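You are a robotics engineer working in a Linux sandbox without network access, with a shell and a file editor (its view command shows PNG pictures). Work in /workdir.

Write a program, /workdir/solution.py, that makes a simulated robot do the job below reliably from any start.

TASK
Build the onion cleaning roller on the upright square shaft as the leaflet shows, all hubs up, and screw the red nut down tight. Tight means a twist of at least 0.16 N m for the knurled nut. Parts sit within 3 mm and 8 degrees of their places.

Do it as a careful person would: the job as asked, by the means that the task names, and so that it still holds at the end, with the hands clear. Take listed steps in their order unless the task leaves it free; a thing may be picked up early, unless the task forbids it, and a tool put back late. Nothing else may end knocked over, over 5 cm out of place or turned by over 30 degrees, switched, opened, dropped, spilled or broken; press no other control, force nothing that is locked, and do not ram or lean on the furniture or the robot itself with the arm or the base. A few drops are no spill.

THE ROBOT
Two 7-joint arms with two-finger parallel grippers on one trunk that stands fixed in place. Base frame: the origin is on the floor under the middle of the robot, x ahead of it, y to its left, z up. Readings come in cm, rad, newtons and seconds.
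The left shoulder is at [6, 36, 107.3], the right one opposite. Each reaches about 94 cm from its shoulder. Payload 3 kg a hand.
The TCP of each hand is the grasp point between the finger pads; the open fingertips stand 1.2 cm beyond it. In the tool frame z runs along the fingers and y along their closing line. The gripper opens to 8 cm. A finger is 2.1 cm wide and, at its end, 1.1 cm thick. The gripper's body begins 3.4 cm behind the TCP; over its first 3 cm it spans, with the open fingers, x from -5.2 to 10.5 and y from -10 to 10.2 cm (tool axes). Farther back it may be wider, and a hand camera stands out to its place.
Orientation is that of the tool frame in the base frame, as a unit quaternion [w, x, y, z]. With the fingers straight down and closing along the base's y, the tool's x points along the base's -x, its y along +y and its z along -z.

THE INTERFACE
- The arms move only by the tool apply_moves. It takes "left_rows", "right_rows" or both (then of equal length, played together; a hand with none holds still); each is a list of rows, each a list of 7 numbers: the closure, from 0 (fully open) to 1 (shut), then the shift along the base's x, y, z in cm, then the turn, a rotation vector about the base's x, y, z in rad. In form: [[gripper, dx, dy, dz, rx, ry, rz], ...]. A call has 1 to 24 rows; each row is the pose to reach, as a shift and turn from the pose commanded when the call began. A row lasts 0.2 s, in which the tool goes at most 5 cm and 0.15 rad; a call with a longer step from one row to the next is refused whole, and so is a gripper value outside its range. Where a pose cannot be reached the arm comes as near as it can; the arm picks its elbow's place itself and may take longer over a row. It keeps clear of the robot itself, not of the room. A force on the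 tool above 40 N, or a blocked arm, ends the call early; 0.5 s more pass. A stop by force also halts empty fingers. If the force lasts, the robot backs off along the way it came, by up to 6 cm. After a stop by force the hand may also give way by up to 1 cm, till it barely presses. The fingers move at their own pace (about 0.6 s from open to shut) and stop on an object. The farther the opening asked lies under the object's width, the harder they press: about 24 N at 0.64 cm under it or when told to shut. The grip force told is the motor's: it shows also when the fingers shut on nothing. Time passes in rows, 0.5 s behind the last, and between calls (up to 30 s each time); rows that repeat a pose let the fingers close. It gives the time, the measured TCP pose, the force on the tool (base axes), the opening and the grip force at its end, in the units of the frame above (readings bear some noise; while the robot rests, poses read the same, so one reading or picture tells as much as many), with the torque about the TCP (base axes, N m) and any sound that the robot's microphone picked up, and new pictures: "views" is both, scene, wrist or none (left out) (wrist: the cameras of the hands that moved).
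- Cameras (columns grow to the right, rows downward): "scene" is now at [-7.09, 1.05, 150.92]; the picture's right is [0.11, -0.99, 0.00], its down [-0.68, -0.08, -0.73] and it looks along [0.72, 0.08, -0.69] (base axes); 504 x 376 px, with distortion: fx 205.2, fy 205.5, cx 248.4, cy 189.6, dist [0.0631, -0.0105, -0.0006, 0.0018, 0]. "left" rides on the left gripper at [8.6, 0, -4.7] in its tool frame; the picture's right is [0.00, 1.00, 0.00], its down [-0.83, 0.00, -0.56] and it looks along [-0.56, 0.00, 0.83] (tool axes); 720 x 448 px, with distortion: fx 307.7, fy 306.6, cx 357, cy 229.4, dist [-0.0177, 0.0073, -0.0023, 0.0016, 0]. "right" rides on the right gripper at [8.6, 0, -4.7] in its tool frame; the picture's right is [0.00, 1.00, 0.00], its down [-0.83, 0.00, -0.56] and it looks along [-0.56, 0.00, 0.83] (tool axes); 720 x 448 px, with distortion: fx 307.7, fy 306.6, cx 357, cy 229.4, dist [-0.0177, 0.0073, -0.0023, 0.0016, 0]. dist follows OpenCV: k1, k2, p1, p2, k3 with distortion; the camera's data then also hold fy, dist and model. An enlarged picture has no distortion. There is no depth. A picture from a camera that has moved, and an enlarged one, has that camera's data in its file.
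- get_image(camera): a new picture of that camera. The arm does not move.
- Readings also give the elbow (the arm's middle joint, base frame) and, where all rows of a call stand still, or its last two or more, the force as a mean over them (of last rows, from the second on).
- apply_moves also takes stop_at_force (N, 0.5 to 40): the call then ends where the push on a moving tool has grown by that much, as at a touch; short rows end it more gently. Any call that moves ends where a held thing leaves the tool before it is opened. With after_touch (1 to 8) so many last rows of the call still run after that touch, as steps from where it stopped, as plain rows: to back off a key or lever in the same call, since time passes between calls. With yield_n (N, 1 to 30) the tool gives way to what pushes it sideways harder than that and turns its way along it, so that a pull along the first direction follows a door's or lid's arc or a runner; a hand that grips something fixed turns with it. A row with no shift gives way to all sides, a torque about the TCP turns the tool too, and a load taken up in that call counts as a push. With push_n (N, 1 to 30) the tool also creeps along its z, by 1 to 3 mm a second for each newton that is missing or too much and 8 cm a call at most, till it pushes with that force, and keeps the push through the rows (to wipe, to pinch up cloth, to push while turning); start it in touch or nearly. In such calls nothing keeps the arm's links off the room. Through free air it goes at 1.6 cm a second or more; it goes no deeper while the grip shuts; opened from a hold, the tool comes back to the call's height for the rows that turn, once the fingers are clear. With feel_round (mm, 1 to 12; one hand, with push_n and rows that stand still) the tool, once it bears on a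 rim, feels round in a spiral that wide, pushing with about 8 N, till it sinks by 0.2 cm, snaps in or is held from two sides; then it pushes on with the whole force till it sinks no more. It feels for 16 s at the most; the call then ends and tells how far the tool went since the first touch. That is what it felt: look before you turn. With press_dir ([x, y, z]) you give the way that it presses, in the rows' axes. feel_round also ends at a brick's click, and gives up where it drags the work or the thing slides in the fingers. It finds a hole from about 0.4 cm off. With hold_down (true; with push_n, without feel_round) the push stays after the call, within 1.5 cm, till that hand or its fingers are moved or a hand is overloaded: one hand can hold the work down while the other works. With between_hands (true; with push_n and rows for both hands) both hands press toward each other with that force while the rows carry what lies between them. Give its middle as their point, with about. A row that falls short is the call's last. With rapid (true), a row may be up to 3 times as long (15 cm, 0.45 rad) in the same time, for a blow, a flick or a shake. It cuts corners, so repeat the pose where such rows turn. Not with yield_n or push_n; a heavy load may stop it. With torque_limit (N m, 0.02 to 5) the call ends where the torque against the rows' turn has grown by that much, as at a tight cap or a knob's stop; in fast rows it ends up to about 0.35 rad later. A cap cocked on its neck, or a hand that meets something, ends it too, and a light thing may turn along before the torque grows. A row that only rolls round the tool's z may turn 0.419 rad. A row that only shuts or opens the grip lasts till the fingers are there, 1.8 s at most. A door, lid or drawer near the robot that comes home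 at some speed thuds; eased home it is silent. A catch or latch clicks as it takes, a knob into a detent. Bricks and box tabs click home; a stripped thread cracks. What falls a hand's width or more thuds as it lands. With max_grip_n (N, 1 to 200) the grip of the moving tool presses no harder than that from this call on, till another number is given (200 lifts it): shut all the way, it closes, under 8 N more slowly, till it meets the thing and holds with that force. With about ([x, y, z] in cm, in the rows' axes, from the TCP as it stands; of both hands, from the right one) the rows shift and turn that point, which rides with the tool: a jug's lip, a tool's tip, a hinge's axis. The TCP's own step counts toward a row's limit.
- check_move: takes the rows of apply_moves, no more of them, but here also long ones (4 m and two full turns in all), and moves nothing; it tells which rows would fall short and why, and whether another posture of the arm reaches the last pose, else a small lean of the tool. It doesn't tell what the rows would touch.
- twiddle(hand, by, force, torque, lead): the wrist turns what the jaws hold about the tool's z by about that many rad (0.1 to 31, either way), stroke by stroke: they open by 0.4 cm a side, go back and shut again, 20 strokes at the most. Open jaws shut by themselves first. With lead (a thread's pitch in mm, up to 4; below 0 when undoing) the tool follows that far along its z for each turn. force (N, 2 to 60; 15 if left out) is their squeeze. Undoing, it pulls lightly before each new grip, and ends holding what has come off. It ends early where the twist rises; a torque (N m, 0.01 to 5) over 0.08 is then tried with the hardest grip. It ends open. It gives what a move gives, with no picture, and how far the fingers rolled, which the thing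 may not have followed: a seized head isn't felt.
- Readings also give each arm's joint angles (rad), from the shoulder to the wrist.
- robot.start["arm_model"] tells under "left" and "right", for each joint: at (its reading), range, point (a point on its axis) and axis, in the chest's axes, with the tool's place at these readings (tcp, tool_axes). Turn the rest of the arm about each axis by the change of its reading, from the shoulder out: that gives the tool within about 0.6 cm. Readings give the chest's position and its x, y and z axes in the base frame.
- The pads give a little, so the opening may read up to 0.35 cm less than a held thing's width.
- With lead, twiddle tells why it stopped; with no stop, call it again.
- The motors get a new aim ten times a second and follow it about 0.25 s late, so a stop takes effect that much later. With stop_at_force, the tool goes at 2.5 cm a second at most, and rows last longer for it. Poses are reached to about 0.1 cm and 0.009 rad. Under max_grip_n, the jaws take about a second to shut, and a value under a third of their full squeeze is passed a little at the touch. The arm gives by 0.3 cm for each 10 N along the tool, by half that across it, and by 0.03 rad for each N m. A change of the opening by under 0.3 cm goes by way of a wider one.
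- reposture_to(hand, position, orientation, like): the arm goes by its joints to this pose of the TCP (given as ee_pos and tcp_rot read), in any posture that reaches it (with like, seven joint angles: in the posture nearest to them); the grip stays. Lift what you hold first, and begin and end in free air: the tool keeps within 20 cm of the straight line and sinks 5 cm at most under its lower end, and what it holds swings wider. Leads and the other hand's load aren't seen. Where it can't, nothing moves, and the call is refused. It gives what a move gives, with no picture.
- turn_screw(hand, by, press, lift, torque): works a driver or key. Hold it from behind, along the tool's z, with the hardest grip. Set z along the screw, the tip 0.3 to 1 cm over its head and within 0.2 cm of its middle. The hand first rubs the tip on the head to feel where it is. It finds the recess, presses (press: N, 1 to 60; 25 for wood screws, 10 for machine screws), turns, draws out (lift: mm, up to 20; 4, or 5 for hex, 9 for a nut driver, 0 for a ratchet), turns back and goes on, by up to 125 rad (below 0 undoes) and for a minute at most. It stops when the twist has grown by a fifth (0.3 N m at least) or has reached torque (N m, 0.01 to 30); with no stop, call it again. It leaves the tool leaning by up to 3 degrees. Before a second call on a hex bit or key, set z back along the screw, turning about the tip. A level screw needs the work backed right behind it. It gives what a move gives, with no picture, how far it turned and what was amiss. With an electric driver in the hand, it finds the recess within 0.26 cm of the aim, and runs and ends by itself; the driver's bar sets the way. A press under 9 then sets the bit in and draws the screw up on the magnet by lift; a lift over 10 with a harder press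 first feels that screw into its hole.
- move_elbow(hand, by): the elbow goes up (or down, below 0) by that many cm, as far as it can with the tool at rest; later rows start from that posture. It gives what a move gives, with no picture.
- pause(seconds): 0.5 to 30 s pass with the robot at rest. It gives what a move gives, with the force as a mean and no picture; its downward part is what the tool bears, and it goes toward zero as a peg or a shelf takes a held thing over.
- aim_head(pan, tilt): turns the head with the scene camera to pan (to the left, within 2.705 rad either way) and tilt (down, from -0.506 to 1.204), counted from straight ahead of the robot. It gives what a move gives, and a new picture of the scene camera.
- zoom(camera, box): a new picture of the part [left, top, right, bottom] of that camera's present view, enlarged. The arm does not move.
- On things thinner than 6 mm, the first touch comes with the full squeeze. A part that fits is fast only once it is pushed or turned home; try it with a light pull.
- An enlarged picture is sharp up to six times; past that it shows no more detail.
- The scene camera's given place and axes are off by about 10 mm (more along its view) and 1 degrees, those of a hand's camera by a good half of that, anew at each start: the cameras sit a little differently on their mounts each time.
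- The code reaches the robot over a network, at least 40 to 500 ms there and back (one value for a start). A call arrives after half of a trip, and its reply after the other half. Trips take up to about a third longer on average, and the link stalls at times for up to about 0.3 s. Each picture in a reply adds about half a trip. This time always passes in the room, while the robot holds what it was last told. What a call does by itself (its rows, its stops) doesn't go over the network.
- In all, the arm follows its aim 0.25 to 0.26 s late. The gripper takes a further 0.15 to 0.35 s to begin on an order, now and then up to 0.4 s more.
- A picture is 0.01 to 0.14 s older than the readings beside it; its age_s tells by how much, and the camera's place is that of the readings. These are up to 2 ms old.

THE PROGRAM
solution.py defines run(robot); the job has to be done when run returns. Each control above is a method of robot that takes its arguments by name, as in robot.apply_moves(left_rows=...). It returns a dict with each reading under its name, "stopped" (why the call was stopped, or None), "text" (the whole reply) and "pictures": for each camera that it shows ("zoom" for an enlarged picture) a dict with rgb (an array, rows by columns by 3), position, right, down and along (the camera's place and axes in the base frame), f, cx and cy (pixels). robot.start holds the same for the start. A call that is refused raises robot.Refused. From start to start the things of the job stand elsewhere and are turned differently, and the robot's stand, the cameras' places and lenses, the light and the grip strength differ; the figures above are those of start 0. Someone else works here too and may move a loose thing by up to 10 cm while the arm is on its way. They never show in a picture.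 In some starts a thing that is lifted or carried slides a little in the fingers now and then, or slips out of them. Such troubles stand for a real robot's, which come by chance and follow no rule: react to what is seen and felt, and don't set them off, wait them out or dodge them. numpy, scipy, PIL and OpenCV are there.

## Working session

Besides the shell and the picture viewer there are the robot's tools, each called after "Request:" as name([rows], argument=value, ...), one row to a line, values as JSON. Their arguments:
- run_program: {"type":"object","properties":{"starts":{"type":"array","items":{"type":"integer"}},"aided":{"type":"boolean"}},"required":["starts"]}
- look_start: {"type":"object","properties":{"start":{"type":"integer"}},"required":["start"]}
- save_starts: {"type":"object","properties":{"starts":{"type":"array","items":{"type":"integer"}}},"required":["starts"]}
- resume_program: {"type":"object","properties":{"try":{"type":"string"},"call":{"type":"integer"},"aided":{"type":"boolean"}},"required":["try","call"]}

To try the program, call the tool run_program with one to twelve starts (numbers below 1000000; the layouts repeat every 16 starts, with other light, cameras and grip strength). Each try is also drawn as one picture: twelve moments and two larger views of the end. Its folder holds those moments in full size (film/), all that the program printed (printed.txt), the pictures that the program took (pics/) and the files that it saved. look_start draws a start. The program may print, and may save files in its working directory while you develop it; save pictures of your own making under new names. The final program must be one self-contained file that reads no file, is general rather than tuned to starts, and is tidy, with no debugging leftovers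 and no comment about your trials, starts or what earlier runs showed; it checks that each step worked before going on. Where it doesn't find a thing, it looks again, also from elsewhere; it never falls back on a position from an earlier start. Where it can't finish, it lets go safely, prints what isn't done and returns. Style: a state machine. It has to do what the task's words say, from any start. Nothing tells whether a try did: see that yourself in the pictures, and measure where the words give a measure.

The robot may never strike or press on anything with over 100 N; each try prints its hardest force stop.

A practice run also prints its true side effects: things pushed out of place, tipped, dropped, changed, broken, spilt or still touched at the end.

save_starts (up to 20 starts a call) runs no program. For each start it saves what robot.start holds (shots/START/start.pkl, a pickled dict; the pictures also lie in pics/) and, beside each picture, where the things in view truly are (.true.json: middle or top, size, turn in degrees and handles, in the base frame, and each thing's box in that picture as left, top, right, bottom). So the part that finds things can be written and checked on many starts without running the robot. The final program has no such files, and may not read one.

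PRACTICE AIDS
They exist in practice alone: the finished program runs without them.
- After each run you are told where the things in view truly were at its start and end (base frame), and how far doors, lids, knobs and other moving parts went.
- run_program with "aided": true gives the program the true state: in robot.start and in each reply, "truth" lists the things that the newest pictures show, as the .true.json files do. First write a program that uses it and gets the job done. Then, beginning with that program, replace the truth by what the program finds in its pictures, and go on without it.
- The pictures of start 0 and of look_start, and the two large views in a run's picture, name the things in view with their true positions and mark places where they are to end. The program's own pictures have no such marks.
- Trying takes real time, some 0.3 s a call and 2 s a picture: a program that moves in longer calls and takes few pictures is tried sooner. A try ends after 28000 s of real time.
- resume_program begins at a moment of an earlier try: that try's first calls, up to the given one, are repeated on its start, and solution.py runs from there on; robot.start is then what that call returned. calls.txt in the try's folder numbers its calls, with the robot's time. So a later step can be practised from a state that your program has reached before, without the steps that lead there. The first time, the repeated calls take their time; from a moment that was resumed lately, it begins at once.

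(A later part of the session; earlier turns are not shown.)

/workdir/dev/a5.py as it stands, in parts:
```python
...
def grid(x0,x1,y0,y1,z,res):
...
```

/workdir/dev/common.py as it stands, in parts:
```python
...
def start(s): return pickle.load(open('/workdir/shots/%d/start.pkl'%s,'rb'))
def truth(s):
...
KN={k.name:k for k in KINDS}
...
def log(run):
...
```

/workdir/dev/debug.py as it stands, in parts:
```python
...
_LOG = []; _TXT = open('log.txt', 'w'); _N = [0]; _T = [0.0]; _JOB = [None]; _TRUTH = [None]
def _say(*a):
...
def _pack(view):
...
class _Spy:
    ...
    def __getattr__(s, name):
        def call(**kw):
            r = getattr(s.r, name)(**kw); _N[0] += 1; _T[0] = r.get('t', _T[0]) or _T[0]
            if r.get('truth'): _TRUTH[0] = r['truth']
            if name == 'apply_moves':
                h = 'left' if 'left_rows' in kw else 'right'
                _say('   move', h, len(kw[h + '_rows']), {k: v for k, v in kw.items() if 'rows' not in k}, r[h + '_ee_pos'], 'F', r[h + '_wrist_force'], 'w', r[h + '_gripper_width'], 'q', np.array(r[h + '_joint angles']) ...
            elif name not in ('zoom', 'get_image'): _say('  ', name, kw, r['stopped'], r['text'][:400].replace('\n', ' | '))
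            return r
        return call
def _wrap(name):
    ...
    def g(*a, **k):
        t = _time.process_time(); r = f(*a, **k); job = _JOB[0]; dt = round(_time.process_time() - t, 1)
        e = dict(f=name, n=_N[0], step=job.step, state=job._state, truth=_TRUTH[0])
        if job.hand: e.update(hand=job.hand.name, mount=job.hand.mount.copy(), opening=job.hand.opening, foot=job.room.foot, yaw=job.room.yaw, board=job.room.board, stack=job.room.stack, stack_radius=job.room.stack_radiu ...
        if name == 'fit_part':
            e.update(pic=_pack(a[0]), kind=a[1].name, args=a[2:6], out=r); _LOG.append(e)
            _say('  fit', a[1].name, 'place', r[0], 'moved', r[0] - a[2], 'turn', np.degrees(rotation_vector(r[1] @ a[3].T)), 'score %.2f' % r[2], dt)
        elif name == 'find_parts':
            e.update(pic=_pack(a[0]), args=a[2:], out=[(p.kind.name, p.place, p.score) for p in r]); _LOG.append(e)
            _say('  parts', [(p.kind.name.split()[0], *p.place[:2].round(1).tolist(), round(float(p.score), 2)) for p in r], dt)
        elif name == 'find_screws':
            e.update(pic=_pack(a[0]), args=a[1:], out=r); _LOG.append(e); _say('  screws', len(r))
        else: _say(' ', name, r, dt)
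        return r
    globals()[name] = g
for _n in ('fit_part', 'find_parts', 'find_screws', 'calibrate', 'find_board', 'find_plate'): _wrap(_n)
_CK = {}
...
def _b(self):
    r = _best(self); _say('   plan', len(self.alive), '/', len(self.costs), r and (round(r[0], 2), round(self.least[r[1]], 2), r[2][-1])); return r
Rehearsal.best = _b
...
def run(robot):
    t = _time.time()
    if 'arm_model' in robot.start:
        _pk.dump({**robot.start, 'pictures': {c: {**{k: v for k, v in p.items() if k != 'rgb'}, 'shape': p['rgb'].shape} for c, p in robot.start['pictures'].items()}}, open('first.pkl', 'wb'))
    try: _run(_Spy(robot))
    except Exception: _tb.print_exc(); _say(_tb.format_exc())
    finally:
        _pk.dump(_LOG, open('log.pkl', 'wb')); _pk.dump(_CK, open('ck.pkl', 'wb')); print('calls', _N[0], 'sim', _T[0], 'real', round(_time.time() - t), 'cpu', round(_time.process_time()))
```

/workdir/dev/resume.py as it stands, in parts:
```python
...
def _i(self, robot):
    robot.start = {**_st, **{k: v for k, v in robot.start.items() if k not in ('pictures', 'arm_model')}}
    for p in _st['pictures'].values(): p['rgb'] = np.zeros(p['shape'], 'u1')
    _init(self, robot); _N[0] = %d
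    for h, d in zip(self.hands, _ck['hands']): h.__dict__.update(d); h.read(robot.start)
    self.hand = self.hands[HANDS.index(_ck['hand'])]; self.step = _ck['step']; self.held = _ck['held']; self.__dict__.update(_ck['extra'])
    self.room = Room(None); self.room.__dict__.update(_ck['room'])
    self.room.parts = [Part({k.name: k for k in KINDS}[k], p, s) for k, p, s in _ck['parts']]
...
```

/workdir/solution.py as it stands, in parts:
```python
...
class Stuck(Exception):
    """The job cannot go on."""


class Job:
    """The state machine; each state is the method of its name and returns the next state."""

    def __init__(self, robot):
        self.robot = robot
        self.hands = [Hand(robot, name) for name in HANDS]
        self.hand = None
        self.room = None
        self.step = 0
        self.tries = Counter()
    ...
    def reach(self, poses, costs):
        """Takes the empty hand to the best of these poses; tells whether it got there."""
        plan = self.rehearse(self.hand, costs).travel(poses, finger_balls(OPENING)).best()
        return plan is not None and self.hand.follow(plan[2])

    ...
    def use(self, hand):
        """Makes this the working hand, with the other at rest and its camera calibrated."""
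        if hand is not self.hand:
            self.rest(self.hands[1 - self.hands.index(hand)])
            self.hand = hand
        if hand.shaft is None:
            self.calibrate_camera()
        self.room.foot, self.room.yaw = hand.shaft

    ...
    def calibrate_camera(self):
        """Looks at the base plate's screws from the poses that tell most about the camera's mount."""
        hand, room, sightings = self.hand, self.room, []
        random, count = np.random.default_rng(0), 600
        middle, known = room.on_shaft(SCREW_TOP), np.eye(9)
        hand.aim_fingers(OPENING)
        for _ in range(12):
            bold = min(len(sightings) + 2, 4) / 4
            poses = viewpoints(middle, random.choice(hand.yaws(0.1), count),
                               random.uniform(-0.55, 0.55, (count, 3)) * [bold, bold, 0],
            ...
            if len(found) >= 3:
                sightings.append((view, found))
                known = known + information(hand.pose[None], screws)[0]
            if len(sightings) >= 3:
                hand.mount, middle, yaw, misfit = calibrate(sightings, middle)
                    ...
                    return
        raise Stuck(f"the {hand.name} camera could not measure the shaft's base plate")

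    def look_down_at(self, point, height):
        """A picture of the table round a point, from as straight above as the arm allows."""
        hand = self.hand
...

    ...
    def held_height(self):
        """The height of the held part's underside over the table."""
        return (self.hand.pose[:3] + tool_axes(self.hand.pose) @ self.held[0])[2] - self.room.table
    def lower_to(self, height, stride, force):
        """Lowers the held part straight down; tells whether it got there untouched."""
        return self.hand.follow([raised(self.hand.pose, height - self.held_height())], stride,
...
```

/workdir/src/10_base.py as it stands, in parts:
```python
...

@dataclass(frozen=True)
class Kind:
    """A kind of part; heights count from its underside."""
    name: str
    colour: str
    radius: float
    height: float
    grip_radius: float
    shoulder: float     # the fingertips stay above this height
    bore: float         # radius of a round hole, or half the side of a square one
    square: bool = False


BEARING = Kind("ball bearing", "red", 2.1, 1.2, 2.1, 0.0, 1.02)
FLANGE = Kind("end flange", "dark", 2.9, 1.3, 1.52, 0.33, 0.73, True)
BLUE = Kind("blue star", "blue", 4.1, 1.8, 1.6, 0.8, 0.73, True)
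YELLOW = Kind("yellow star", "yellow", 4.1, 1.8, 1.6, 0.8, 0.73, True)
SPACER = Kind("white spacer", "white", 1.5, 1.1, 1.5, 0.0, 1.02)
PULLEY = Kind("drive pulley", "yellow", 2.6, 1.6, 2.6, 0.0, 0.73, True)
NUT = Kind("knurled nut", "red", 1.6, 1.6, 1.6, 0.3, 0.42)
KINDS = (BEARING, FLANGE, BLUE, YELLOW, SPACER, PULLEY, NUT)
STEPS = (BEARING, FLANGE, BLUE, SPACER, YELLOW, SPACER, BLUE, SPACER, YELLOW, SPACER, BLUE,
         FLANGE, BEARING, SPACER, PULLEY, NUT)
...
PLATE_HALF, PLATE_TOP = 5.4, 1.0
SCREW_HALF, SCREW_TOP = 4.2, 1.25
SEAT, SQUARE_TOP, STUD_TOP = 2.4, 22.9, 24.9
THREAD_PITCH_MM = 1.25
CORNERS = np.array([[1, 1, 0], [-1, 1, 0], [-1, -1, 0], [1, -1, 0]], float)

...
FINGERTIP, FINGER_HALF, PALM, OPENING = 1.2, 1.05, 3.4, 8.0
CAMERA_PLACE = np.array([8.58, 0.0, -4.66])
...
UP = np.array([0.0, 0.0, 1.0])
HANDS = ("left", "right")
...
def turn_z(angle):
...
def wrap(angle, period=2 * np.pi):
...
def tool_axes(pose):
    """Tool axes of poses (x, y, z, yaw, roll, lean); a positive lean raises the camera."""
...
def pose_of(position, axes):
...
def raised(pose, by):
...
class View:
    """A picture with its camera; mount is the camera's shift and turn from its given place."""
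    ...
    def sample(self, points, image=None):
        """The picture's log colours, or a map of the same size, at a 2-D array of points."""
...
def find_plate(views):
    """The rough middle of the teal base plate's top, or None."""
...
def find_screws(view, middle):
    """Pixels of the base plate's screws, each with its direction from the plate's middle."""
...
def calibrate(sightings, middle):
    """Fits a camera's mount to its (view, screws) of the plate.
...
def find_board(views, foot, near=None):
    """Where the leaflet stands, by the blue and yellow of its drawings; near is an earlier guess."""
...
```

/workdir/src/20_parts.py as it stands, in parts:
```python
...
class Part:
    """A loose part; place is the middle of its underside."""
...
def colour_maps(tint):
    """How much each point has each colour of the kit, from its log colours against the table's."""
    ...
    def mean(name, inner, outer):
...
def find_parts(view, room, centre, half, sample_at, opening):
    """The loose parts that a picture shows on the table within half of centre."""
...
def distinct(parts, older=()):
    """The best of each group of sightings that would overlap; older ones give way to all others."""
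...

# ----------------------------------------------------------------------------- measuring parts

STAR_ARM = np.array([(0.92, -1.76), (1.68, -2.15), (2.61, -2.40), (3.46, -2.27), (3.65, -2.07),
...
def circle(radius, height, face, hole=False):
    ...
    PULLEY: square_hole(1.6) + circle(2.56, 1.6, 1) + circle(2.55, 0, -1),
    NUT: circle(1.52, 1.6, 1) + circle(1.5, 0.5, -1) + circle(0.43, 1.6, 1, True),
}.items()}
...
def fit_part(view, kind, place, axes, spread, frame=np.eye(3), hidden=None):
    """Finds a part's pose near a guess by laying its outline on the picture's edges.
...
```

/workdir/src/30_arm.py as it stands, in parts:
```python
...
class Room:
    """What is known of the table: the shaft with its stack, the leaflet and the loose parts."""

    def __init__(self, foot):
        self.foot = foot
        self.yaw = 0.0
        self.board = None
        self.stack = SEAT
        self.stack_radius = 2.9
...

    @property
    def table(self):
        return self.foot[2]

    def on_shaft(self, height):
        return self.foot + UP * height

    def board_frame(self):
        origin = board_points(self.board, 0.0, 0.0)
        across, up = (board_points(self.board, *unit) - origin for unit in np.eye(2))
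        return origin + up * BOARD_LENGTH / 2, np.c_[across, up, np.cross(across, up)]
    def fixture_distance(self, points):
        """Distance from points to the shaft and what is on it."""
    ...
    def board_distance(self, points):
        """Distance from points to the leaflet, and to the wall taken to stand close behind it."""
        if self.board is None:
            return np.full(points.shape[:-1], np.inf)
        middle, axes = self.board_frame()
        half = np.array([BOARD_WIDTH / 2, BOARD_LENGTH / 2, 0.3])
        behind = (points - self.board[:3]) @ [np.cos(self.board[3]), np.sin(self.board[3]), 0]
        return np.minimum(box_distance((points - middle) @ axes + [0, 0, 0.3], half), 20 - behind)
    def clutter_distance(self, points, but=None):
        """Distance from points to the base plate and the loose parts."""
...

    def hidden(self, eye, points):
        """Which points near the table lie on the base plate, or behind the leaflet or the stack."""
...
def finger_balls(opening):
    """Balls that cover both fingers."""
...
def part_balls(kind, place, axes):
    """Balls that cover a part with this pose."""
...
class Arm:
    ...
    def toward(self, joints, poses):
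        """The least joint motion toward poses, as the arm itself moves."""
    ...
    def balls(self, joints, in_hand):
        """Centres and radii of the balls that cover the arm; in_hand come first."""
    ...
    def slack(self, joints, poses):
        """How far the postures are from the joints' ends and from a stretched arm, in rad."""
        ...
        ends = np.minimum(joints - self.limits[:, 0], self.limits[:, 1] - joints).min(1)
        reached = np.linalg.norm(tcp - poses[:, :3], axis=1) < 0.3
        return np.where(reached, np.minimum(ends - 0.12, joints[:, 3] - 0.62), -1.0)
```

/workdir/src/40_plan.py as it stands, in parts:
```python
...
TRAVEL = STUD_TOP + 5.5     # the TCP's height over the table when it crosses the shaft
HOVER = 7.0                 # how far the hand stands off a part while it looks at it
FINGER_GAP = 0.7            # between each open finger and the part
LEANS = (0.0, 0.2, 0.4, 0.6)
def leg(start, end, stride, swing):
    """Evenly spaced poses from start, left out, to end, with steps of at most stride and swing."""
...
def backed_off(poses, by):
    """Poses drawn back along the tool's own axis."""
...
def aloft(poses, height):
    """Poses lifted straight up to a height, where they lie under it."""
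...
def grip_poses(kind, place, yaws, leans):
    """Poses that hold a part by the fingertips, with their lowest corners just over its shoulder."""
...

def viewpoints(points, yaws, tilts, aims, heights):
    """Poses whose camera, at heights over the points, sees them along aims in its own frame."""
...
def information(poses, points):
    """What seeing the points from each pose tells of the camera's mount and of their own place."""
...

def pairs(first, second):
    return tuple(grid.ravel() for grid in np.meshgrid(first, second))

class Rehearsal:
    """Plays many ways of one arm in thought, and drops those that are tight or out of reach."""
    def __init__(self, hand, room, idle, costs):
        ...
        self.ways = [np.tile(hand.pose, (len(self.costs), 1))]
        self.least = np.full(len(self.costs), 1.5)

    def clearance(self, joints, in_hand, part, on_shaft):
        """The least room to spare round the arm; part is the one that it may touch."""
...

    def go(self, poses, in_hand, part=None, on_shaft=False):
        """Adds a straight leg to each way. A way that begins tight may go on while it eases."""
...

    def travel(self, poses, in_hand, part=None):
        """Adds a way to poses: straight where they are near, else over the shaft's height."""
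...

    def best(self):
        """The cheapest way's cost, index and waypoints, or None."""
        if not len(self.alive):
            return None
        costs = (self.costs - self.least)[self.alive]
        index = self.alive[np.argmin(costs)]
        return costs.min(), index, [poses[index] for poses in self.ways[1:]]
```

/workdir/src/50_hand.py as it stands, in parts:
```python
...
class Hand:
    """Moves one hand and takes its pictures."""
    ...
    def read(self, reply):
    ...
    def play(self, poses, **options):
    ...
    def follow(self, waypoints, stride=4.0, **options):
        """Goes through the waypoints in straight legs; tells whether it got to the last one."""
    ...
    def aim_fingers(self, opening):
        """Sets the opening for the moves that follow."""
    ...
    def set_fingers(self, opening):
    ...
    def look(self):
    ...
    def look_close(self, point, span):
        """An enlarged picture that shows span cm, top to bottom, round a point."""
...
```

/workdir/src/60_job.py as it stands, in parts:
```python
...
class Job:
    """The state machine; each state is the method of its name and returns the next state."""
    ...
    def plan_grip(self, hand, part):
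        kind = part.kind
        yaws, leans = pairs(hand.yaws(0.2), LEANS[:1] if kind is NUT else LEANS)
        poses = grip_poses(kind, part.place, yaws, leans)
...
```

```bash
cd /workdir/dev && sed -i 's/^LEANS = .*/LEANS = (0.0, 0.2, 0.4, 0.6, 0.75)/' ../src/40_plan.py && sed -i 's/LEANS\[:1\] if kind is NUT else LEANS/LEANS/' ../src/60_job.py && cat > t11.py <<'E'
from common import *
L=pickle.load(open('/workdir/dev/layouts.pkl','rb'))
class R: pass
s=14
r=R(); r.start=start(s); job=Job(r); P,B=L[s]; P=P.copy(); P[2]=74; B=B.copy(); B[2]=74
room=job.room=Room(P); room.board=B; print(P,B,[h.pose for h in job.hands],[h.arm.limits for h in job.hands][1].T)
allp=[Part(KN[t['name']],np.r_[t['centre'][:2],74.]) for t in truth(s)]
for kind,xy,step in [(YELLOW,(90.2,-11.4),4),(YELLOW,(92.8,-43.6),8),(BLUE,(91.9,-25.3),10),(PULLEY,(33.9,-38.4),14),(NUT,(36,-25.7),15)]:
    job.step=step; room.stack=job.seat; room.stack_radius=4.1
    p=Part(kind,np.r_[xy,74.]); room.parts=[p]
    for h in job.hands:
        yaws,leans=pairs(h.yaws(.1),(0,.2,.4,.5,.6,.7,.8)); poses=grip_poses(kind,p.place,yaws,leans)
        J=np.tile(h.joints,(len(poses),1)); last=np.tile(h.pose,(len(poses),1)); minsl=np.ones(len(poses))
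        hov=backed_off(poses,7)
        for w in (aloft(hov,104.4),hov,poses):
            for st in leg(last,w,3.5,.25):
                J=h.arm.toward(h.arm.toward(J,st),st); minsl=np.minimum(minsl,h.arm.slack(J,st))
            last=w
        sl=h.arm.slack(J,poses); c,rad=h.arm.balls(J,finger_balls(4.6))
        bd=(room.board_distance(c)-rad).min(1); fx=(room.fixture_distance(c)-rad).min(1); tb=(c[:,16:,2]-74-rad[16:]).min(1)
        sc=np.minimum(np.minimum(minsl*10,bd-1.2),np.minimum(fx-.8,tb-1))
        print(kind.name,xy,h.name,'plan',job.plan_grip(h,p) is not None)
        for i in np.argsort(-sc)[:3]:
            if sc[i]>-6: print('    yaw %.1f lean %.1f slack %.2f/%.2f board %.1f shaft %.1f table %.1f'%(yaws[i],leans[i],minsl[i],sl[i],bd[i],fx[i],tb[i]),J[i])
E
python3 t11.py; python3 ../mont.py /workdir/v/a.png 2 1.0 /workdir/shots/14/pics/000_scene.png /workdir/shots/14/pics/000_right.png
```

```text
[ 64.  -17.5  74. ] [ 65.5  -37.    74.     4.63] [array([ 48.04,   6.6 , 120.53,   0.  ,   0.  ,   0.  ]), array([ 49.04, -38.39, 118.82,   0.  ,   0.  ,   0.  ])] [[-2.86 -1.73 -2.86  0.1  -2.86 -0.58 -3.65]
 [ 2.86  1.73  2.86  3.04  2.86  3.12  2.08]]
yellow star (90.2, -11.4) left plan False
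yellow star (90.2, -11.4) right plan False
    yaw 3.1 lean 0.6 slack 0.06/0.06 board 9.9 shaft 0.9 table 2.3 [ 0.21  1.45  0.19  0.68 -0.69  0.51 -2.4 ]
    yaw 3.0 lean 0.6 slack -0.01/-0.01 board 10.1 shaft 1.5 table 2.3 [ 0.24  1.48  0.18  0.61 -0.72  0.58 -2.28]
    yaw 3.2 lean 0.6 slack 0.10/0.10 board 9.5 shaft 0.4 table 2.3 [ 0.19  1.44  0.22  0.72 -0.64  0.45 -2.54]
yellow star (92.8, -43.6) left plan False
yellow star (92.8, -43.6) right plan False
    yaw 3.0 lean 0.5 slack 0.10/0.10 board -1.8 shaft 9.7 table 2.9 [-0.16  1.42  0.16  0.72 -0.29  0.51 -2.96]
    yaw 3.1 lean 0.5 slack 0.11/0.11 board -2.1 shaft 10.4 table 2.9 [-0.18  1.42  0.19  0.73 -0.24  0.51 -3.12]
    yaw 2.4 lean 0.6 slack -0.13/-0.13 board -2.1 shaft 6.1 table 2.4 [-0.04  1.53  0.01  0.49 -0.59  0.73 -2.08]
blue star (91.9, -25.3) left plan False
blue star (91.9, -25.3) right plan True
    yaw -2.3 lean 0.7 slack 0.05/0.09 board 5.5 shaft 5.0 table 1.7 [0.06 1.41 0.04 0.71 0.77 0.64 1.81]
    yaw -2.2 lean 0.8 slack 0.02/0.02 board 2.6 shaft 7.3 table 1.1 [0.03 1.46 0.07 0.64 0.9  0.73 1.62]
    yaw -2.3 lean 0.8 slack 0.15/0.15 board 3.5 shaft 6.7 table 1.1 [0.04 1.39 0.08 0.77 0.94 0.6  1.63]
drive pulley (33.9, -38.4) left plan False
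    yaw -4.1 lean 0.2 slack 0.39/0.39 board 4.2 shaft 22.1 table 3.6 [ 0.93  1.21  0.45  1.1  -0.66  0.76 -2.58]
    yaw -4.2 lean 0.2 slack 0.39/0.39 board 4.1 shaft 21.9 table 3.6 [ 0.92  1.21  0.46  1.11 -0.65  0.75 -2.69]
    yaw -4.0 lean 0.2 slack 0.39/0.39 board 3.5 shaft 22.3 table 3.6 [ 0.94  1.21  0.44  1.09 -0.67  0.78 -2.47]
drive pulley (33.9, -38.4) right plan False
    yaw 0.0 lean 0.4 slack 0.13/0.13 board 1.5 shaft 19.4 table 2.7 [-0.04  0.26 -0.03  2.78 -0.04  0.5  -0.03]
    yaw 1.5 lean 0.7 slack 0.04/0.14 board 1.3 shaft 19.4 table 1.0 [ 0.09  0.3   0.07  2.78 -1.28  0.74 -0.09]
    yaw 0.1 lean 0.4 slack 0.13/0.13 board 1.2 shaft 18.8 table 2.7 [-0.03  0.26 -0.04  2.78 -0.12  0.49 -0.05]
knurled nut (36, -25.7) left plan False
    yaw -2.8 lean 0.0 slack 0.70/0.70 board 5.3 shaft 13.8 table 4.6 [ 0.85  0.91  0.31  1.59 -0.38  0.71 -1.47]
    yaw -2.7 lean 0.0 slack 0.70/0.70 board 5.0 shaft 13.9 table 4.6 [ 0.85  0.91  0.31  1.59 -0.37  0.71 -1.37]
    yaw -2.9 lean 0.0 slack 0.70/0.70 board 5.8 shaft 13.8 table 4.6 [ 0.85  0.91  0.31  1.59 -0.38  0.71 -1.56]
knurled nut (36, -25.7) right plan True
    yaw 1.2 lean 0.4 slack 0.20/0.21 board 8.7 shaft 13.8 table 2.9 [ 0.24  0.29  0.12  2.7  -0.69  0.53 -0.17]
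    yaw 1.1 lean 0.4 slack 0.22/0.22 board 7.9 shaft 13.7 table 2.9 [ 0.24  0.3   0.12  2.7  -0.62  0.54 -0.15]
    yaw 1.0 lean 0.4 slack 0.23/0.23 board 7.2 shaft 12.8 table 2.9 [ 0.23  0.3   0.13  2.69 -0.54  0.55 -0.12]
```

View /workdir/v/a.png

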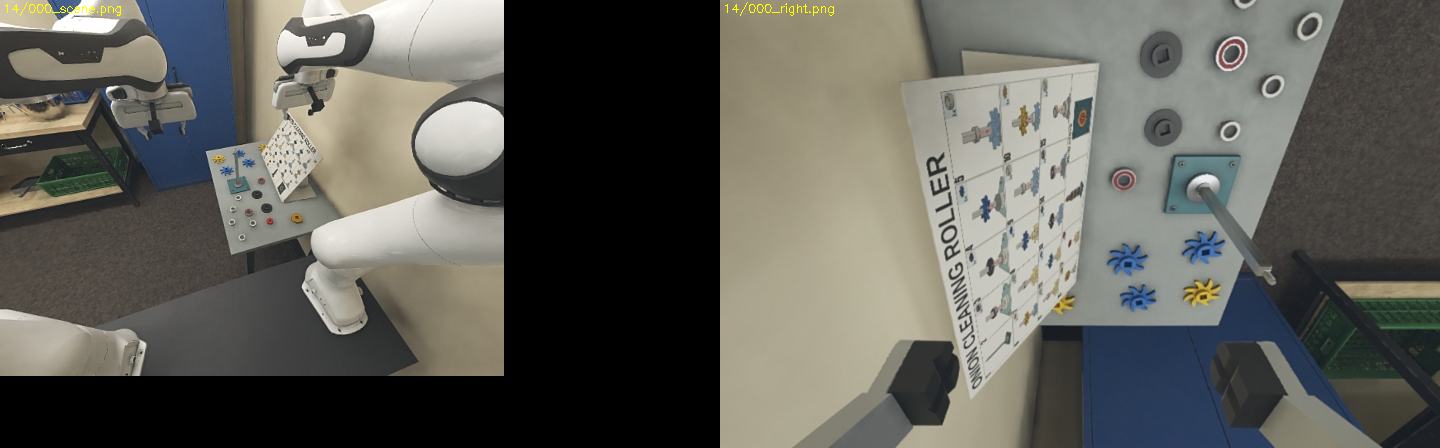

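```bash
cd /workdir && python3 - <<'E'
p='/workdir/src/10_base.py'; s=open(p).read()
old=s[s.index('@dataclass(frozen=True)'):s.index('KINDS = ')]
new='''@dataclass(frozen=True)
class Kind:
    """A kind of part; heights count from its underside."""
    name: str
    colour: str
    radius: float
    height: float
    grip_radius: float
    shoulder: float     # the fingertips stay above this height
    face: float         # the radius at which its top face shows its colour
    square: bool        # whether its bore is square


BEARING = Kind("ball bearing", "red", 2.1, 1.2, 2.1, 0.0, 1.5, False)
FLANGE = Kind("end flange", "dark", 2.9, 1.3, 1.5, 0.33, 1.3, True)
BLUE = Kind("blue star", "blue", 4.1, 1.8, 1.6, 0.8, 1.3, True)
YELLOW = Kind("yellow star", "yellow", 4.1, 1.8, 1.6, 0.8, 1.3, True)
SPACER = Kind("white spacer", "pale", 1.5, 1.1, 1.5, 0.0, 1.3, False)
PULLEY = Kind("drive pulley", "yellow", 2.6, 1.6, 2.6, 0.0, 1.9, True)
NUT = Kind("knurled nut", "red", 1.6, 1.6, 1.6, 0.3, 1.0, False)
'''
s=s.replace(old,new)
s=s.replace('THREAD_PITCH_MM = 1.25\n','THREAD_PITCH_MM, TWIST = 1.25, 0.26\n')
open(p,'w').write(s)

p='/workdir/src/20_parts.py'; s=open(p).read()
s=s.replace('"table"','"pale"')
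s=s.replace('circle(1.52, 1.6, 1) + circle(1.5, 0.5, -1) + circle(0.43, 1.6, 1, True)','circle(1.49, 1.6, 1) + circle(1.48, 0.5, -1) + circle(0.42, 1.6, 1, True)')
s=s.replace('''# ----------------------------------------------------------------------------- measuring parts
''','''def colour_shares(view, kind, places):
    """How much of the near side of its top face has the part's colour, were it at each place."""
    colours = view.log[::4, ::4].reshape(-1, 3)
    light = np.median(colours[colours.mean(1) >= np.percentile(colours.mean(1), 40)], 0)
    toward = view.place - places[0]
    angles = np.arctan2(toward[1], toward[0]) + np.linspace(-1.6, 1.6, 21)
    ring = np.c_[kind.face * np.cos(angles), kind.face * np.sin(angles), kind.height + 0 * angles]
    return colour_maps(view.sample(places[:, None] + ring) - light)[kind.colour].mean(1)


# ----------------------------------------------------------------------------- measuring parts
''')
open(p,'w').write(s)

p='/workdir/src/40_plan.py'; s=open(p).read()
s=s.replace('''def viewpoints(''','''def hook_poses(kind, place, yaws, leans, sides):
    """Poses that dip the edge of one open finger into a part's bore."""
    poses = np.c_[np.zeros((len(yaws), 3)), yaws, 0 * yaws, leans]
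    tip = np.c_[0.15 - FINGER_HALF + 0 * sides, sides * (OPENING / 2 + 0.55), FINGERTIP + 0 * sides]
    poses[:, :3] = place + UP * (kind.height - 0.4) - np.einsum("nij,nj->ni", tool_axes(poses), tip)
    return poses


def viewpoints(''')
s=s.replace('''def pairs(first, second):
    return tuple(grid.ravel() for grid in np.meshgrid(first, second))''','''def combinations(*choices):
    return tuple(grid.ravel() for grid in np.meshgrid(*choices))''')
s=s.replace('''        self.least = np.full(len(self.costs), 1.5)
''','''        self.least = np.full(len(self.costs), 1.5)
        self.floors = None
''')
old=s[s.index('    def go(self'):s.index('    def travel(')]
new='''    def margins(self, joints, poses, *what):
        return np.c_[self.clearance(joints, *what), 6 * self.arm.slack(joints, poses)]

    def go(self, poses, in_hand, part=None, on_shaft=False):
        """Adds a straight leg to each way; no way may get tighter than the arm stands now."""
        start, end = self.ways[-1], np.broadcast_to(poses, self.ways[-1].shape)
        self.ways.append(end)
        if not len(self.alive) or np.abs(end - start).max() < 1e-6:
            return self
        what = in_hand, part, on_shaft
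        if self.floors is None:
            self.floors = np.minimum(self.margins(self.joints[:1], start[:1], *what) - 0.1, 0)
        for step in leg(start, end, 3.5, 0.25):
            before, target = self.joints[self.alive], step[self.alive]
            joints = self.arm.toward(self.arm.toward(before, target), target)
            margins = self.margins(joints, target, *what)
            self.joints[self.alive] = joints
            self.costs[self.alive] += 0.15 * np.linalg.norm(joints - before, axis=1)
            self.least[self.alive] = np.minimum(self.least[self.alive], margins.min(1))
            self.alive = self.alive[np.all(margins > self.floors, 1)]
            if not len(self.alive):
                break
        return self

'''
s=s.replace(old,new)
old=s[s.index('    def best('):]
new='''    def best(self):
        """The waypoints of the cheapest way, or None."""
        if not len(self.alive):
            return None
        index = self.alive[np.argmin((self.costs - self.least)[self.alive])]
        return [poses[index] for poses in self.ways[1:]]
'''
s=s.replace(old,new)
open(p,'w').write(s)

p='/workdir/src/30_arm.py'; s=open(p).read()
s=s.replace('''        reached = np.linalg.norm(tcp - poses[:, :3], axis=1) < 0.3
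''','''        reached = np.linalg.norm(tcp - poses[:, :3], axis=1) < 0.8
''')
s=s.replace('''    def on_shaft(self, height):''','''    @property
    def back(self):
        """The level direction from the table's front to its back."""
        return np.array([np.cos(self.board[3]), np.sin(self.board[3]), 0])

    @property
    def middle(self):
        return self.foot + 8 * self.back

    def on_shaft(self, height):''')
s=s.replace('''        if self.board is None:
            return np.full(points.shape[:-1], np.inf)
''','')
s=s.replace('''(points - self.board[:3]) @ [np.cos(self.board[3]), np.sin(self.board[3]), 0]''','''(points - self.board[:3]) @ self.back''')
s=s.replace('''    def hidden(self, eye, points):''','''    def is_free(self, places, part):
        """Whether the part could lie at all these places with room round it."""
        places = places + UP * 0.5
        distance = np.minimum(self.clutter_distance(places, part), self.board_distance(places))
        return distance.min() > part.kind.radius + 0.5

    def hidden(self, eye, points):''')
open(p,'w').write(s)

p='/workdir/dev/debug.py'; s=open(p).read()
s=s.replace("r and (round(r[0], 2), round(self.least[r[1]], 2), r[2][-1])","r and (round(self.least[self.alive[np.argmin((self.costs - self.least)[self.alive])]], 2), r[-1])")
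s=s.replace("for _n in ('fit_part',","for _n in ('colour_shares', 'fit_part',")
s=s.replace("        elif name == 'find_screws':","        elif name == 'colour_shares':\n            e.update(pic=_pack(a[0]), kind=a[1].name, args=a[2:], out=r); _LOG.append(e); _say('  colour', r[:60])\n        elif name == 'find_screws':")
s=s.replace("r['text'][:400].replace('\\n', ' | '))","' | '.join(l for l in r['text'].split('\\n') if not l.startswith(('left', 'right', 'chest', 'head', 'truth')))[:300])")
open(p,'w').write(s)
E
cat > src/60_job.py <<'E'
# ----------------------------------------------------------------------------- the job

class State(Enum):
    FIND_SHAFT = auto()
    SURVEY = auto()
    APPROACH = auto()
    DRAG = auto()
    GRIP = auto()
    CARRY = auto()
    SET_DOWN = auto()
    THREAD = auto()
    SCREW = auto()
    CHECK = auto()
    DONE = auto()


TRIES = {State.FIND_SHAFT: 5, State.SURVEY: 6, State.APPROACH: 20, State.CARRY: 24}     # for each step


class Stuck(Exception):
    """The job cannot go on."""


class Job:
    """The state machine; each state is the method of its name and returns the next state."""

    def __init__(self, robot):
        self.robot = robot
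        self.hands = [Hand(robot, name) for name in HANDS]
        self.hand = None            # the working hand
        self.room = None
        self.views = []             # the pictures in which the shaft is sought
        self.step = 0
        self.tries = Counter()
        self.part = None            # the part that is being fetched
        self.contact = None         # the pose that grips or hooks it
        self.shift = None           # how far it is to be dragged
        self.held = None            # its place and axes in the tool frame, while it is held
        self.over_shaft = None      # the pose that holds it over the shaft

    def run(self, state=State.FIND_SHAFT):
        while state is not State.DONE:
            self.tries[state] += 1
            if self.tries[state] > TRIES.get(state, 8):
                raise Stuck(f"{state.name.lower()} did not succeed")
            state = getattr(self, state.name.lower())()

    def give_up(self):
        """Puts down what is held and takes the hand away."""
        if self.held is not None:
            self.set_down()
        if self.hand is not None:
            self.rest(self.hand)

    @property
    def kind(self):
        return STEPS[self.step]

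    @property
    def seat(self):
        """The height at which this step's part belongs."""
        return SEAT + sum(kind.height for kind in STEPS[:self.step])

    @property
    def opening(self):
        return 2 * (self.kind.grip_radius + FINGER_GAP)

    # ------------------------------------------------------------------ moving about

    def other(self, hand):
        return self.hands[1 - self.hands.index(hand)]

    def by_distance(self, point):
        return sorted(self.hands, key=lambda hand: np.linalg.norm(hand.arm.shoulder - point))

    def rest_pose(self, hand):
        return np.r_[hand.arm.shoulder[:2] + [38, 0], self.room.table + TRAVEL + 12, 0, 0, 0]

    def rest(self, hand):
        pose = self.rest_pose(hand)
        pose[3] = min(hand.yaws(0.1), key=lambda yaw: abs(wrap(yaw)))
        hand.follow([aloft(hand.pose, self.room.table + TRAVEL), pose])

    def rehearse(self, hand, costs):
        return Rehearsal(hand, self.room, self.rest_pose(self.other(hand))[:3] + 10 * UP, costs)

    def reach(self, poses, costs):
        """Takes the empty hand to the best of these poses; tells whether it got there."""
        way = self.rehearse(self.hand, costs).travel(poses, finger_balls(OPENING)).best()
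        return way is not None and self.hand.follow(way)

    def use(self, hand):
        """Makes this the working hand, with the other at rest and its camera calibrated."""
        if hand is not self.hand:
            self.rest(self.other(hand))
            self.hand = hand
        if hand.shaft is None:
            self.calibrate_camera()
        self.room.foot, self.room.yaw = hand.shaft

    # ------------------------------------------------------------------ looking

    def calibrate_camera(self):
        """Looks at the base plate's screws from the poses that tell most about the camera's mount."""
        hand, room, sightings = self.hand, self.room, []
        random, count = np.random.default_rng(0), 600
        middle, known = room.on_shaft(SCREW_TOP), np.eye(9)
        hand.aim_fingers(OPENING)
        for _ in range(16):
            bold = min(len(sightings) + 2, 4) / 4
            poses = viewpoints(middle, random.choice(hand.yaws(0.1), count),
                               random.uniform(-0.55, 0.55, (count, 3)) * [bold, bold, 0],
                               random.uniform((-0.6, -0.45, 1), (0.6, 0.1, 1), (count, 3)),
                               random.uniform(30, 46, count))
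            eyes = poses[:, :3] + tool_axes(poses) @ CAMERA_PLACE - middle
            poses = poses[(poses[:, 2] > room.table + TRAVEL + 4 * (len(sightings) < 3))
                          & (np.hypot(eyes[:, 0], eyes[:, 1]) < 0.6 * bold * eyes[:, 2])]
            screws = middle + CORNERS * SCREW_HALF
            doubt = np.trace(np.linalg.inv(known + information(poses, screws)), axis1=1, axis2=2)
            if not self.reach(poses, 8 * np.log(doubt)):
                continue
            view = hand.look_close(middle, 20 if len(sightings) < 3 else 18)
            found = find_screws(view, middle)
            if len(found) < 3:
                continue
            sightings.append((view, found))
            known = known + information(hand.pose[None], screws)[0]
            hand.mount, middle, yaw, misfit = calibrate(sightings, middle)
            if len(sightings) >= 6 and misfit < 0.5:
                hand.shaft = middle - UP * SCREW_TOP, yaw
                return
        raise Stuck(f"the {hand.name} camera could not measure the shaft's base plate")

    def look_down_at(self, point, height):
        """A picture of the table round a point, from as straight above as the arm allows."""
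        hand = self.hand
        hand.aim_fingers(OPENING)
        yaws, leans, aims = combinations(hand.yaws(0.3), (0.0, 0.3, 0.6), (-0.35, 0.0))
        poses = viewpoints(point, yaws, turn_z(yaws)[:, :, 1] * leans[:, None],
                           np.c_[0 * aims, aims, 1 + 0 * aims], height)
        self.reach(poses, 4 * np.abs(leans - aims - 0.6) - aims)
        return hand.look()

    def inspect(self, part):
        """Looks at a part from close by; returns it as measured, or None where it has gone."""
        room, hand = self.room, self.hand
        view = hand.look()
        seen = find_parts(view, room, part.place, 9, part.place, hand.opening)
        room.parts.remove(part)
        room.parts = distinct(seen, room.parts)
        for found in seen:
            if found.kind is part.kind and np.linalg.norm(found.place - part.place) < 1.8:
                found.place, found.axes, _ = fit_part(
                    view, part.kind, found.place, np.eye(3), (0.9, 0.9, 0, 0, 0, np.pi / 4),
                    hidden=view.fingers(hand.opening))
                return found
        return None

    def measure_held(self):
        """Measures where the part sits in the fingers."""
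        hand, (place, axes) = self.hand, self.held
        view = hand.look_close(hand.pose[:3] + tool_axes(hand.pose) @ (place + axes[:, 2]), 7.5)
        tcp, tool = view.tool()
        place, axes, _ = fit_part(view, self.kind, tcp + tool @ place, tool @ axes,
                                  (0.6, 0.1, 0.6, 0.01, 0.2, 0.3), tool, view.fingers(hand.opening))
        self.held = (place - tcp) @ tool, tool.T @ axes

    # ------------------------------------------------------------------ choosing ways

    def plan_grip(self, hand, part):
        yaws, leans = combinations(hand.yaws(0.15), LEANS)
        poses, fingers = grip_poses(part.kind, part.place, yaws, leans), finger_balls(self.opening)
        rehearsal = self.rehearse(hand, 3 * leans).travel(backed_off(poses, HOVER), fingers)
        return rehearsal.go(poses, fingers, part).best()

    def plan_drag(self, hand, part):
        """A way to draw a part that cannot be gripped, by a finger in its bore, to where it can."""
        room, fingers = self.room, finger_balls(OPENING)
        yaws, leans, sides = combinations(hand.yaws(0.15), LEANS[2:], (-1, 1))
        poses = hook_poses(part.kind, part.place, yaws, leans, sides)
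        inward = (room.middle - part.place) / np.linalg.norm(room.middle - part.place)
        for distance, angle in zip(*combinations((8, 5, 11), (0, 0.35, -0.35, 0.7, -0.7, 1.05, -1.05))):
            shift = turn_z(angle) @ inward * distance
            if part.kind is NUT or not room.is_free(part.place + np.outer((0.3, 0.65, 1), shift), part):
                continue
            rehearsal = self.rehearse(hand, leans).travel(backed_off(poses, HOVER), fingers)
            way = rehearsal.go(poses, fingers, part).go(poses + np.r_[shift, 0, 0, 0], fingers, part).best()
            part.place = part.place + shift
            helps = way is not None and self.plan_grip(hand, part) is not None
            part.place = part.place - shift
            if helps:
                return way
        return None

    def plan_threading(self):
        """A way that holds the part upright over the shaft, its bore lined up, and then lowers it."""
        hand, kind, (place, axes) = self.hand, self.kind, self.held
        now = tool_axes(hand.pose) @ axes
        first, count = (self.room.yaw, 4) if kind.square else (np.arctan2(now[1, 0], now[0, 0]), 16)
        tools = turn_z(first + np.arange(count) * 2 * np.pi / count) @ axes.T
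        poses = np.array([pose_of(self.room.on_shaft(STUD_TOP + 2) - tool @ place, tool) for tool in tools])
        poses[:, 3] = hand.pose[3] + wrap(poses[:, 3] - hand.pose[3])
        poses = np.concatenate([poses + [0, 0, 0, turns * 2 * np.pi, 0, 0] for turns in (-1, 0, 1)])
        poses = poses[np.abs(poses[:, 3] - hand.yaws(0.1).mean()) < 3.7]
        there = np.linalg.norm((poses - hand.pose)[:, :4] * [1, 1, 1, 8], axis=1) < 2.5
        in_hand = np.r_[finger_balls(hand.opening), part_balls(kind, place, axes)]
        rehearsal = self.rehearse(hand, -2.0 * there).travel(poses, in_hand)
        return rehearsal.go(raised(poses, -6.5), in_hand, on_shaft=True).best()

    # ------------------------------------------------------------------ holding

    def holds(self):
        return abs(self.hand.opening - 2 * self.kind.grip_radius + 0.13) < 0.3

    def let_go(self):
        self.hand.set_fingers(self.opening)
        self.held = None

    def held_height(self):
        """The height of the held part's underside over the table."""
        return (self.hand.pose[:3] + tool_axes(self.hand.pose) @ self.held[0])[2] - self.room.table

    def lower_to(self, height, stride, force):
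        """Lowers the held part straight down; tells whether it got there untouched."""
        return self.hand.follow([raised(self.hand.pose, height - self.held_height())], stride,
                                stop_at_force=force)

    # ------------------------------------------------------------------ the states

    def find_shaft(self):
        """Finds the base plate and the leaflet in the first pictures, or by looking round."""
        attempt = self.tries[State.FIND_SHAFT]
        if attempt == 1:
            pictures = list(self.robot.start["pictures"].values())
        else:
            pan = (0.0, 0.7, -0.7, 0.0)[attempt - 2]
            pictures = [self.robot.aim_head(pan=pan, tilt=0.8)["pictures"]["scene"]]
            for hand in self.hands:
                hand.follow([np.r_[hand.arm.shoulder[:2] + [42, 0], hand.pose[2], pan, 0, 0.1 * attempt]])
                pictures.append(hand.look().picture)
        self.views = self.views[-3:] + [View(picture) for picture in pictures]
        plate = find_plate(self.views)
        board = None if plate is None else find_board(self.views, plate - UP * PLATE_TOP)
        if board is None:
            return State.FIND_SHAFT
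        self.room = Room(plate - UP * PLATE_TOP, board)
        self.use(self.by_distance(plate)[0])
        return State.SURVEY

    def survey(self):
        """Lists the loose parts; each new survey looks from other places."""
        room, seen, views = self.room, [], []
        deep, wide = ((0, 21), (-10, 27), (10, 29))[(self.tries[State.SURVEY] - 1) % 3]
        spots = [room.middle + deep * room.back + side * wide * np.cross(room.back, UP) for side in (-1, 0, 1)]
        for spot in sorted(spots, key=lambda spot: self.by_distance(spot)[0] is not self.hand):
            self.use(self.by_distance(spot)[0])
            views.append(self.look_down_at(spot, 42))
            seen += find_parts(views[-1], room, spot, 27, room.middle, self.hand.opening)
        room.parts = distinct(seen)
        room.board = find_board(views, room.foot, room.board)
        return State.APPROACH

    def approach(self):
        """Chooses a part and a way to it, goes over it and measures it."""
        room = self.room
        parts = sorted((part for part in room.parts if part.kind is self.kind),
                       key=lambda part: np.linalg.norm(part.place - room.foot))
        options = ((plan, hand, part) for plan in (self.plan_grip, self.plan_drag) for part in parts
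                   for hand in self.by_distance(part.place))
        for plan, hand, part in options:
            way = plan(hand, part)
            if way is not None:
                break
        else:
            return State.SURVEY
        calibrated = hand.shaft is not None
        self.use(hand)
        dragging = plan == self.plan_drag
        hand.aim_fingers(OPENING if dragging else self.opening)
        if not (calibrated and hand.follow(way[:3])):
            return State.APPROACH
        self.part = self.inspect(part)
        if self.part is None or np.linalg.norm(self.part.place - part.place) > 0.8:
            return State.APPROACH
        self.contact = way[3] + np.r_[self.part.place - part.place, 0, 0, 0]
        self.shift = way[-1] - way[3]
        return State.DRAG if dragging else State.GRIP

    def drag(self):
        hand = self.hand
        if hand.follow([raised(backed_off(self.contact, 1.0), 1.0)]):
            hand.follow([raised(self.contact, 0.9), self.contact], stride=0.25, stop_at_force=4)
            if hand.follow([hand.pose + self.shift], stride=0.5, stop_at_force=12):
                self.part.place = self.part.place + self.shift[:3]
        hand.follow([raised(hand.pose, 2), raised(backed_off(hand.pose, HOVER / 2), 2)])
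        return State.APPROACH

    def grip(self):
        hand, part = self.hand, self.part
        down = (hand.follow([backed_off(self.contact, 2.4)])
                and hand.follow([self.contact], stride=0.4, stop_at_force=6))
        if down:
            hand.set_fingers(0)
        if not (down and self.holds()):
            self.let_go()
            hand.follow([backed_off(self.contact, HOVER)])
            return State.APPROACH
        tool = tool_axes(hand.pose)
        self.held = (part.place - hand.pose[:3]) @ tool * [1, 0, 1], tool.T @ part.axes
        self.room.parts.remove(part)
        hand.follow([backed_off(self.contact, HOVER / 2)])
        return State.CARRY

    def carry(self):
        """Takes the part over the shaft and lines it up, as it is seen to sit in the fingers."""
        hand = self.hand
        way = self.plan_threading()
        if way is None:
            return State.SET_DOWN
        arrived = self.holds() and hand.follow(way[:-1])
        if not self.holds():
            self.let_go()
            return State.SURVEY
        if arrived:
            self.measure_held()
            way = self.plan_threading()
            if way is not None and np.abs((way[-2] - hand.pose) * [1, 1, 1, 5, 5, 5]).max() < 0.5:
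                self.over_shaft = way[-2]
                return State.SCREW if self.kind is NUT else State.THREAD
        return State.CARRY

    def set_down(self):
        """Puts the part back where it was taken from, to be gripped anew."""
        hand, height = self.hand, self.room.table + TRAVEL
        hover = backed_off(self.contact, HOVER)
        hand.follow([aloft(hand.pose, height), aloft(hover, height), hover, backed_off(self.contact, 2.4)])
        hand.follow([self.contact], stride=0.3, stop_at_force=4)
        self.let_go()
        hand.follow([hover])
        self.room.parts.append(self.part)
        return State.APPROACH

    def thread(self):
        """Lowers the part on the shaft as far as the hand's palm allows, and lets it slide home."""
        hand, (place, axes) = self.hand, self.held
        palm = (PALM + place[2] - 0.6) / -axes[2, 2]
        release = max(self.seat + 0.1, STUD_TOP - palm, SQUARE_TOP - self.kind.height - 1.2)
        deep_enough = max(release + 0.3, SQUARE_TOP - 0.9)
        hand.follow([raised(self.over_shaft, -1.2)])
        if self.holds() and self.lower_to(SQUARE_TOP + 0.8, 0.5, 6):
            for _ in range(4):      # each touch lets the shaft's taper draw the hand to the middle
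                if self.lower_to(release, 0.25, 8) or self.held_height() < deep_enough or not self.holds():
                    break
        if self.holds() and self.held_height() > deep_enough:
            hand.follow([self.over_shaft], stride=1.0)
            return State.CARRY
        self.let_go()
        return State.CHECK

    def screw(self):
        """Sets the nut on the stud, feels that the stud is in its bore and turns it tight."""
        hand, room = self.hand, self.room
        hand.follow([raised(self.over_shaft, -1.2)])
        self.lower_to(self.seat, 0.12, 3)
        if self.holds() and self.held_height() > STUD_TOP - 0.45:
            hand.play([hand.pose] * 5, push_n=6, press_dir=[0, 0, -1], feel_round=4)
        if not self.holds() or self.held_height() > STUD_TOP - 0.45:
            hand.follow([self.over_shaft], stride=1.0)
            return State.CARRY
        upright = np.r_[room.on_shaft(self.held_height() + 1.65), hand.pose[3], 0, 0]
        if np.abs((upright - hand.pose) * [1, 1, 0.5, 5, 5, 5]).max() > 0.18:
            hand.set_fingers(self.opening)
            hand.follow([raised(hand.pose, 1), raised(upright, 1), upright])
        self.held = None
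        for _ in range(6):
            reply = hand.read(self.robot.twiddle(hand=hand.name, by=31, lead=THREAD_PITCH_MM, torque=TWIST))
            if reply["stopped"]:
                break
        self.let_go()
        return State.CHECK

    def check(self):
        """Sees that the part lies in its place on the shaft before the next step begins."""
        hand, room, kind = self.hand, self.room, self.kind
        hand.follow([aloft(hand.pose, room.table + TRAVEL + 1)])
        view = hand.look_close(room.on_shaft(self.seat + kind.height), 12)
        place, _, _ = fit_part(view, kind, room.on_shaft(self.seat), turn_z(room.yaw),
                               (0.06, 0.06, 0.8, 0, 0, 0.03), hidden=view.fingers(hand.opening))
        if colour_shares(view, kind, place[None])[0] < 0.3:
            print("not seen in place", self.step)
        self.step += 1
        self.tries.clear()
        room.stack, room.stack_radius = self.seat, max(room.stack_radius, kind.radius)
        if self.step < len(STEPS):
            return State.APPROACH
        self.rest(hand)
        return State.DONE


def run(robot):
    job = Job(robot)
    try:
        job.run()
    except (Stuck, robot.Refused) as reason:
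        print(f"Not done: {reason}. Still to fit: {', '.join(kind.name for kind in STEPS[job.step:])}.")
        job.give_up()
E
python3 - <<'E'
p='/workdir/src/30_arm.py'; s=open(p).read()
s=s.replace('''    def __init__(self, foot):
        self.foot = foot
        self.yaw = 0.0
        self.board = None
''','''    def __init__(self, foot, board):
        self.foot = foot
        self.yaw = 0.0
        self.board = board
''')
open(p,'w').write(s)
E
sed -i 's/Room(None)/Room(None, None)/' dev/resume.py
cat > dev/t4.py <<'E'
from common import *
L=pickle.load(open('/workdir/dev/layouts.pkl','rb'))
class R: pass
for s in map(int,sys.argv[1:]):
    r=R(); r.start=start(s); job=Job(r); P,B=L[s]; P=P.copy(); P[2]=74; B=B.copy(); B[2]=74
    room=job.room=Room(P,B)
    room.parts=[Part(KN[t['name']],np.r_[t['centre'][:2],74.]) for t in truth(s)]
    line=[]; t0=time.time()
    for step,kind in enumerate(STEPS):
        job.step=step; room.stack=job.seat; room.stack_radius=4.1 if step>2 else 2.9
        parts=sorted((p for p in room.parts if p.kind is kind),key=lambda p:np.linalg.norm(p.place-room.foot))
        if not parts: line.append('(%s unseen)'%kind.name); continue
        res=None
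        for plan,h,p in ((plan,h,p) for plan in (job.plan_grip,job.plan_drag) for p in parts for h in job.by_distance(p.place)):
            res=plan(h,p)
            if res: break
        if not res: line.append('**FAIL %s %s**'%(kind.name,p.place[:2]))
        elif len(res)>4: line.append('DRAG %s%s:%.1f/%.1f by %s'%(h.name[0],p.place[:2].round().astype(int).tolist(),res[-1][3],res[-1][5],(res[-1]-res[3])[:2]))
        elif res[-1][5]>0.1 or np.sign(h.arm.shoulder[1])!=np.sign(p.place[1]-P[1]): line.append('%s%s:%.1f/%.2f'%(h.name[0],p.place[:2].round().astype(int).tolist(),res[-1][3],res[-1][5]))
        room.parts.remove(p)
    print(s,round(time.time()-t0),' '.join(line),flush=True)
E
cd dev && (timeout 550 python3 t4.py 0 1 2 3 4 5 6 7 8 > /tmp/a.txt & timeout 550 python3 t4.py 14 15 9 10 11 12 13; wait; cat /tmp/a.txt)
```

```text
14 18 r[78, -14]:-0.8/0.20 r[54, -15]:2.1/0.20 DRAG r[90, -11]:-1.8/0.8 by [-4.43 -2.32] r[48, -11]:0.6/0.00 r[81, -29]:-1.3/0.20 r[41, -8]:0.8/0.00 **FAIL yellow star [ 92.8 -43.6]** r[37, -18]:0.4/0.20 r[92, -25]:-2.2/0.75 r[32, -11]:0.8/0.20 DRAG r[34, -38]:1.3/0.8 by [4.58 2.01] r[36, -26]:0.3/0.40
15 11 l[69, 3]:1.1/0.00 l[80, 8]:-2.1/0.40 l[75, 25]:-2.5/0.20 l[61, 4]:0.3/0.00 l[90, 44]:2.4/0.60 r[78, -5]:2.4/0.20 r[86, -18]:3.3/0.20
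9 10 r[80, -4]:-1.6/0.40 l[81, 7]:1.8/0.60 l[92, 34]:-3.4/0.40 r[86, -26]:3.0/0.20
10 11 l[92, 33]:-3.3/0.40 r[88, -27]:3.3/0.40
11 10 r[81, -2]:3.8/0.40 l[93, 34]:-3.3/0.60 r[81, -16]:2.1/0.20 r[90, -27]:3.0/0.40
12 10 r[79, -2]:-1.6/0.40 l[88, 34]:-3.3/0.20 r[80, -12]:2.4/0.20 r[88, -27]:3.1/0.20
13 12 r[78, -4]:3.1/0.20 l[91, 31]:2.2/0.60 r[88, -26]:-1.9/0.60
0 11 l[77, 15]:-2.5/0.20 l[90, 32]:-3.4/0.60 r[86, -28]:3.3/0.20
1 9 r[78, -5]:3.0/0.20 l[86, 35]:-2.2/0.20 r[81, -15]:2.5/0.40 r[90, -26]:3.4/0.40
2 11 r[81, -8]:2.5/0.20 l[89, 33]:-3.4/0.40 r[85, -26]:2.7/0.20
3 11 r[78, -6]:-1.3/0.20 l[92, 30]:-3.4/0.60 r[92, -26]:3.3/0.40
4 10 r[81, -5]:3.8/0.20 l[89, 35]:-3.0/0.40 r[91, -24]:3.6/0.60
5 9 r[78, -3]:3.3/0.20 l[88, 35]:-3.3/0.20 r[85, -28]:2.1/0.20
6 11 r[77, -6]:-1.3/0.20 l[80, 11]:1.8/0.40 l[89, 35]:-3.1/0.40 r[88, -27]:3.1/0.20
7 11 r[79, -4]:3.0/0.20 l[92, 33]:-3.1/0.40 r[84, -17]:2.4/0.20 r[90, -27]:3.0/0.40
8 14 r[80, -8]:3.8/0.20 DRAG l[94, 31]:-3.3/0.8 by [-7.71 -2.13] r[90, -26]:3.4/0.40
```

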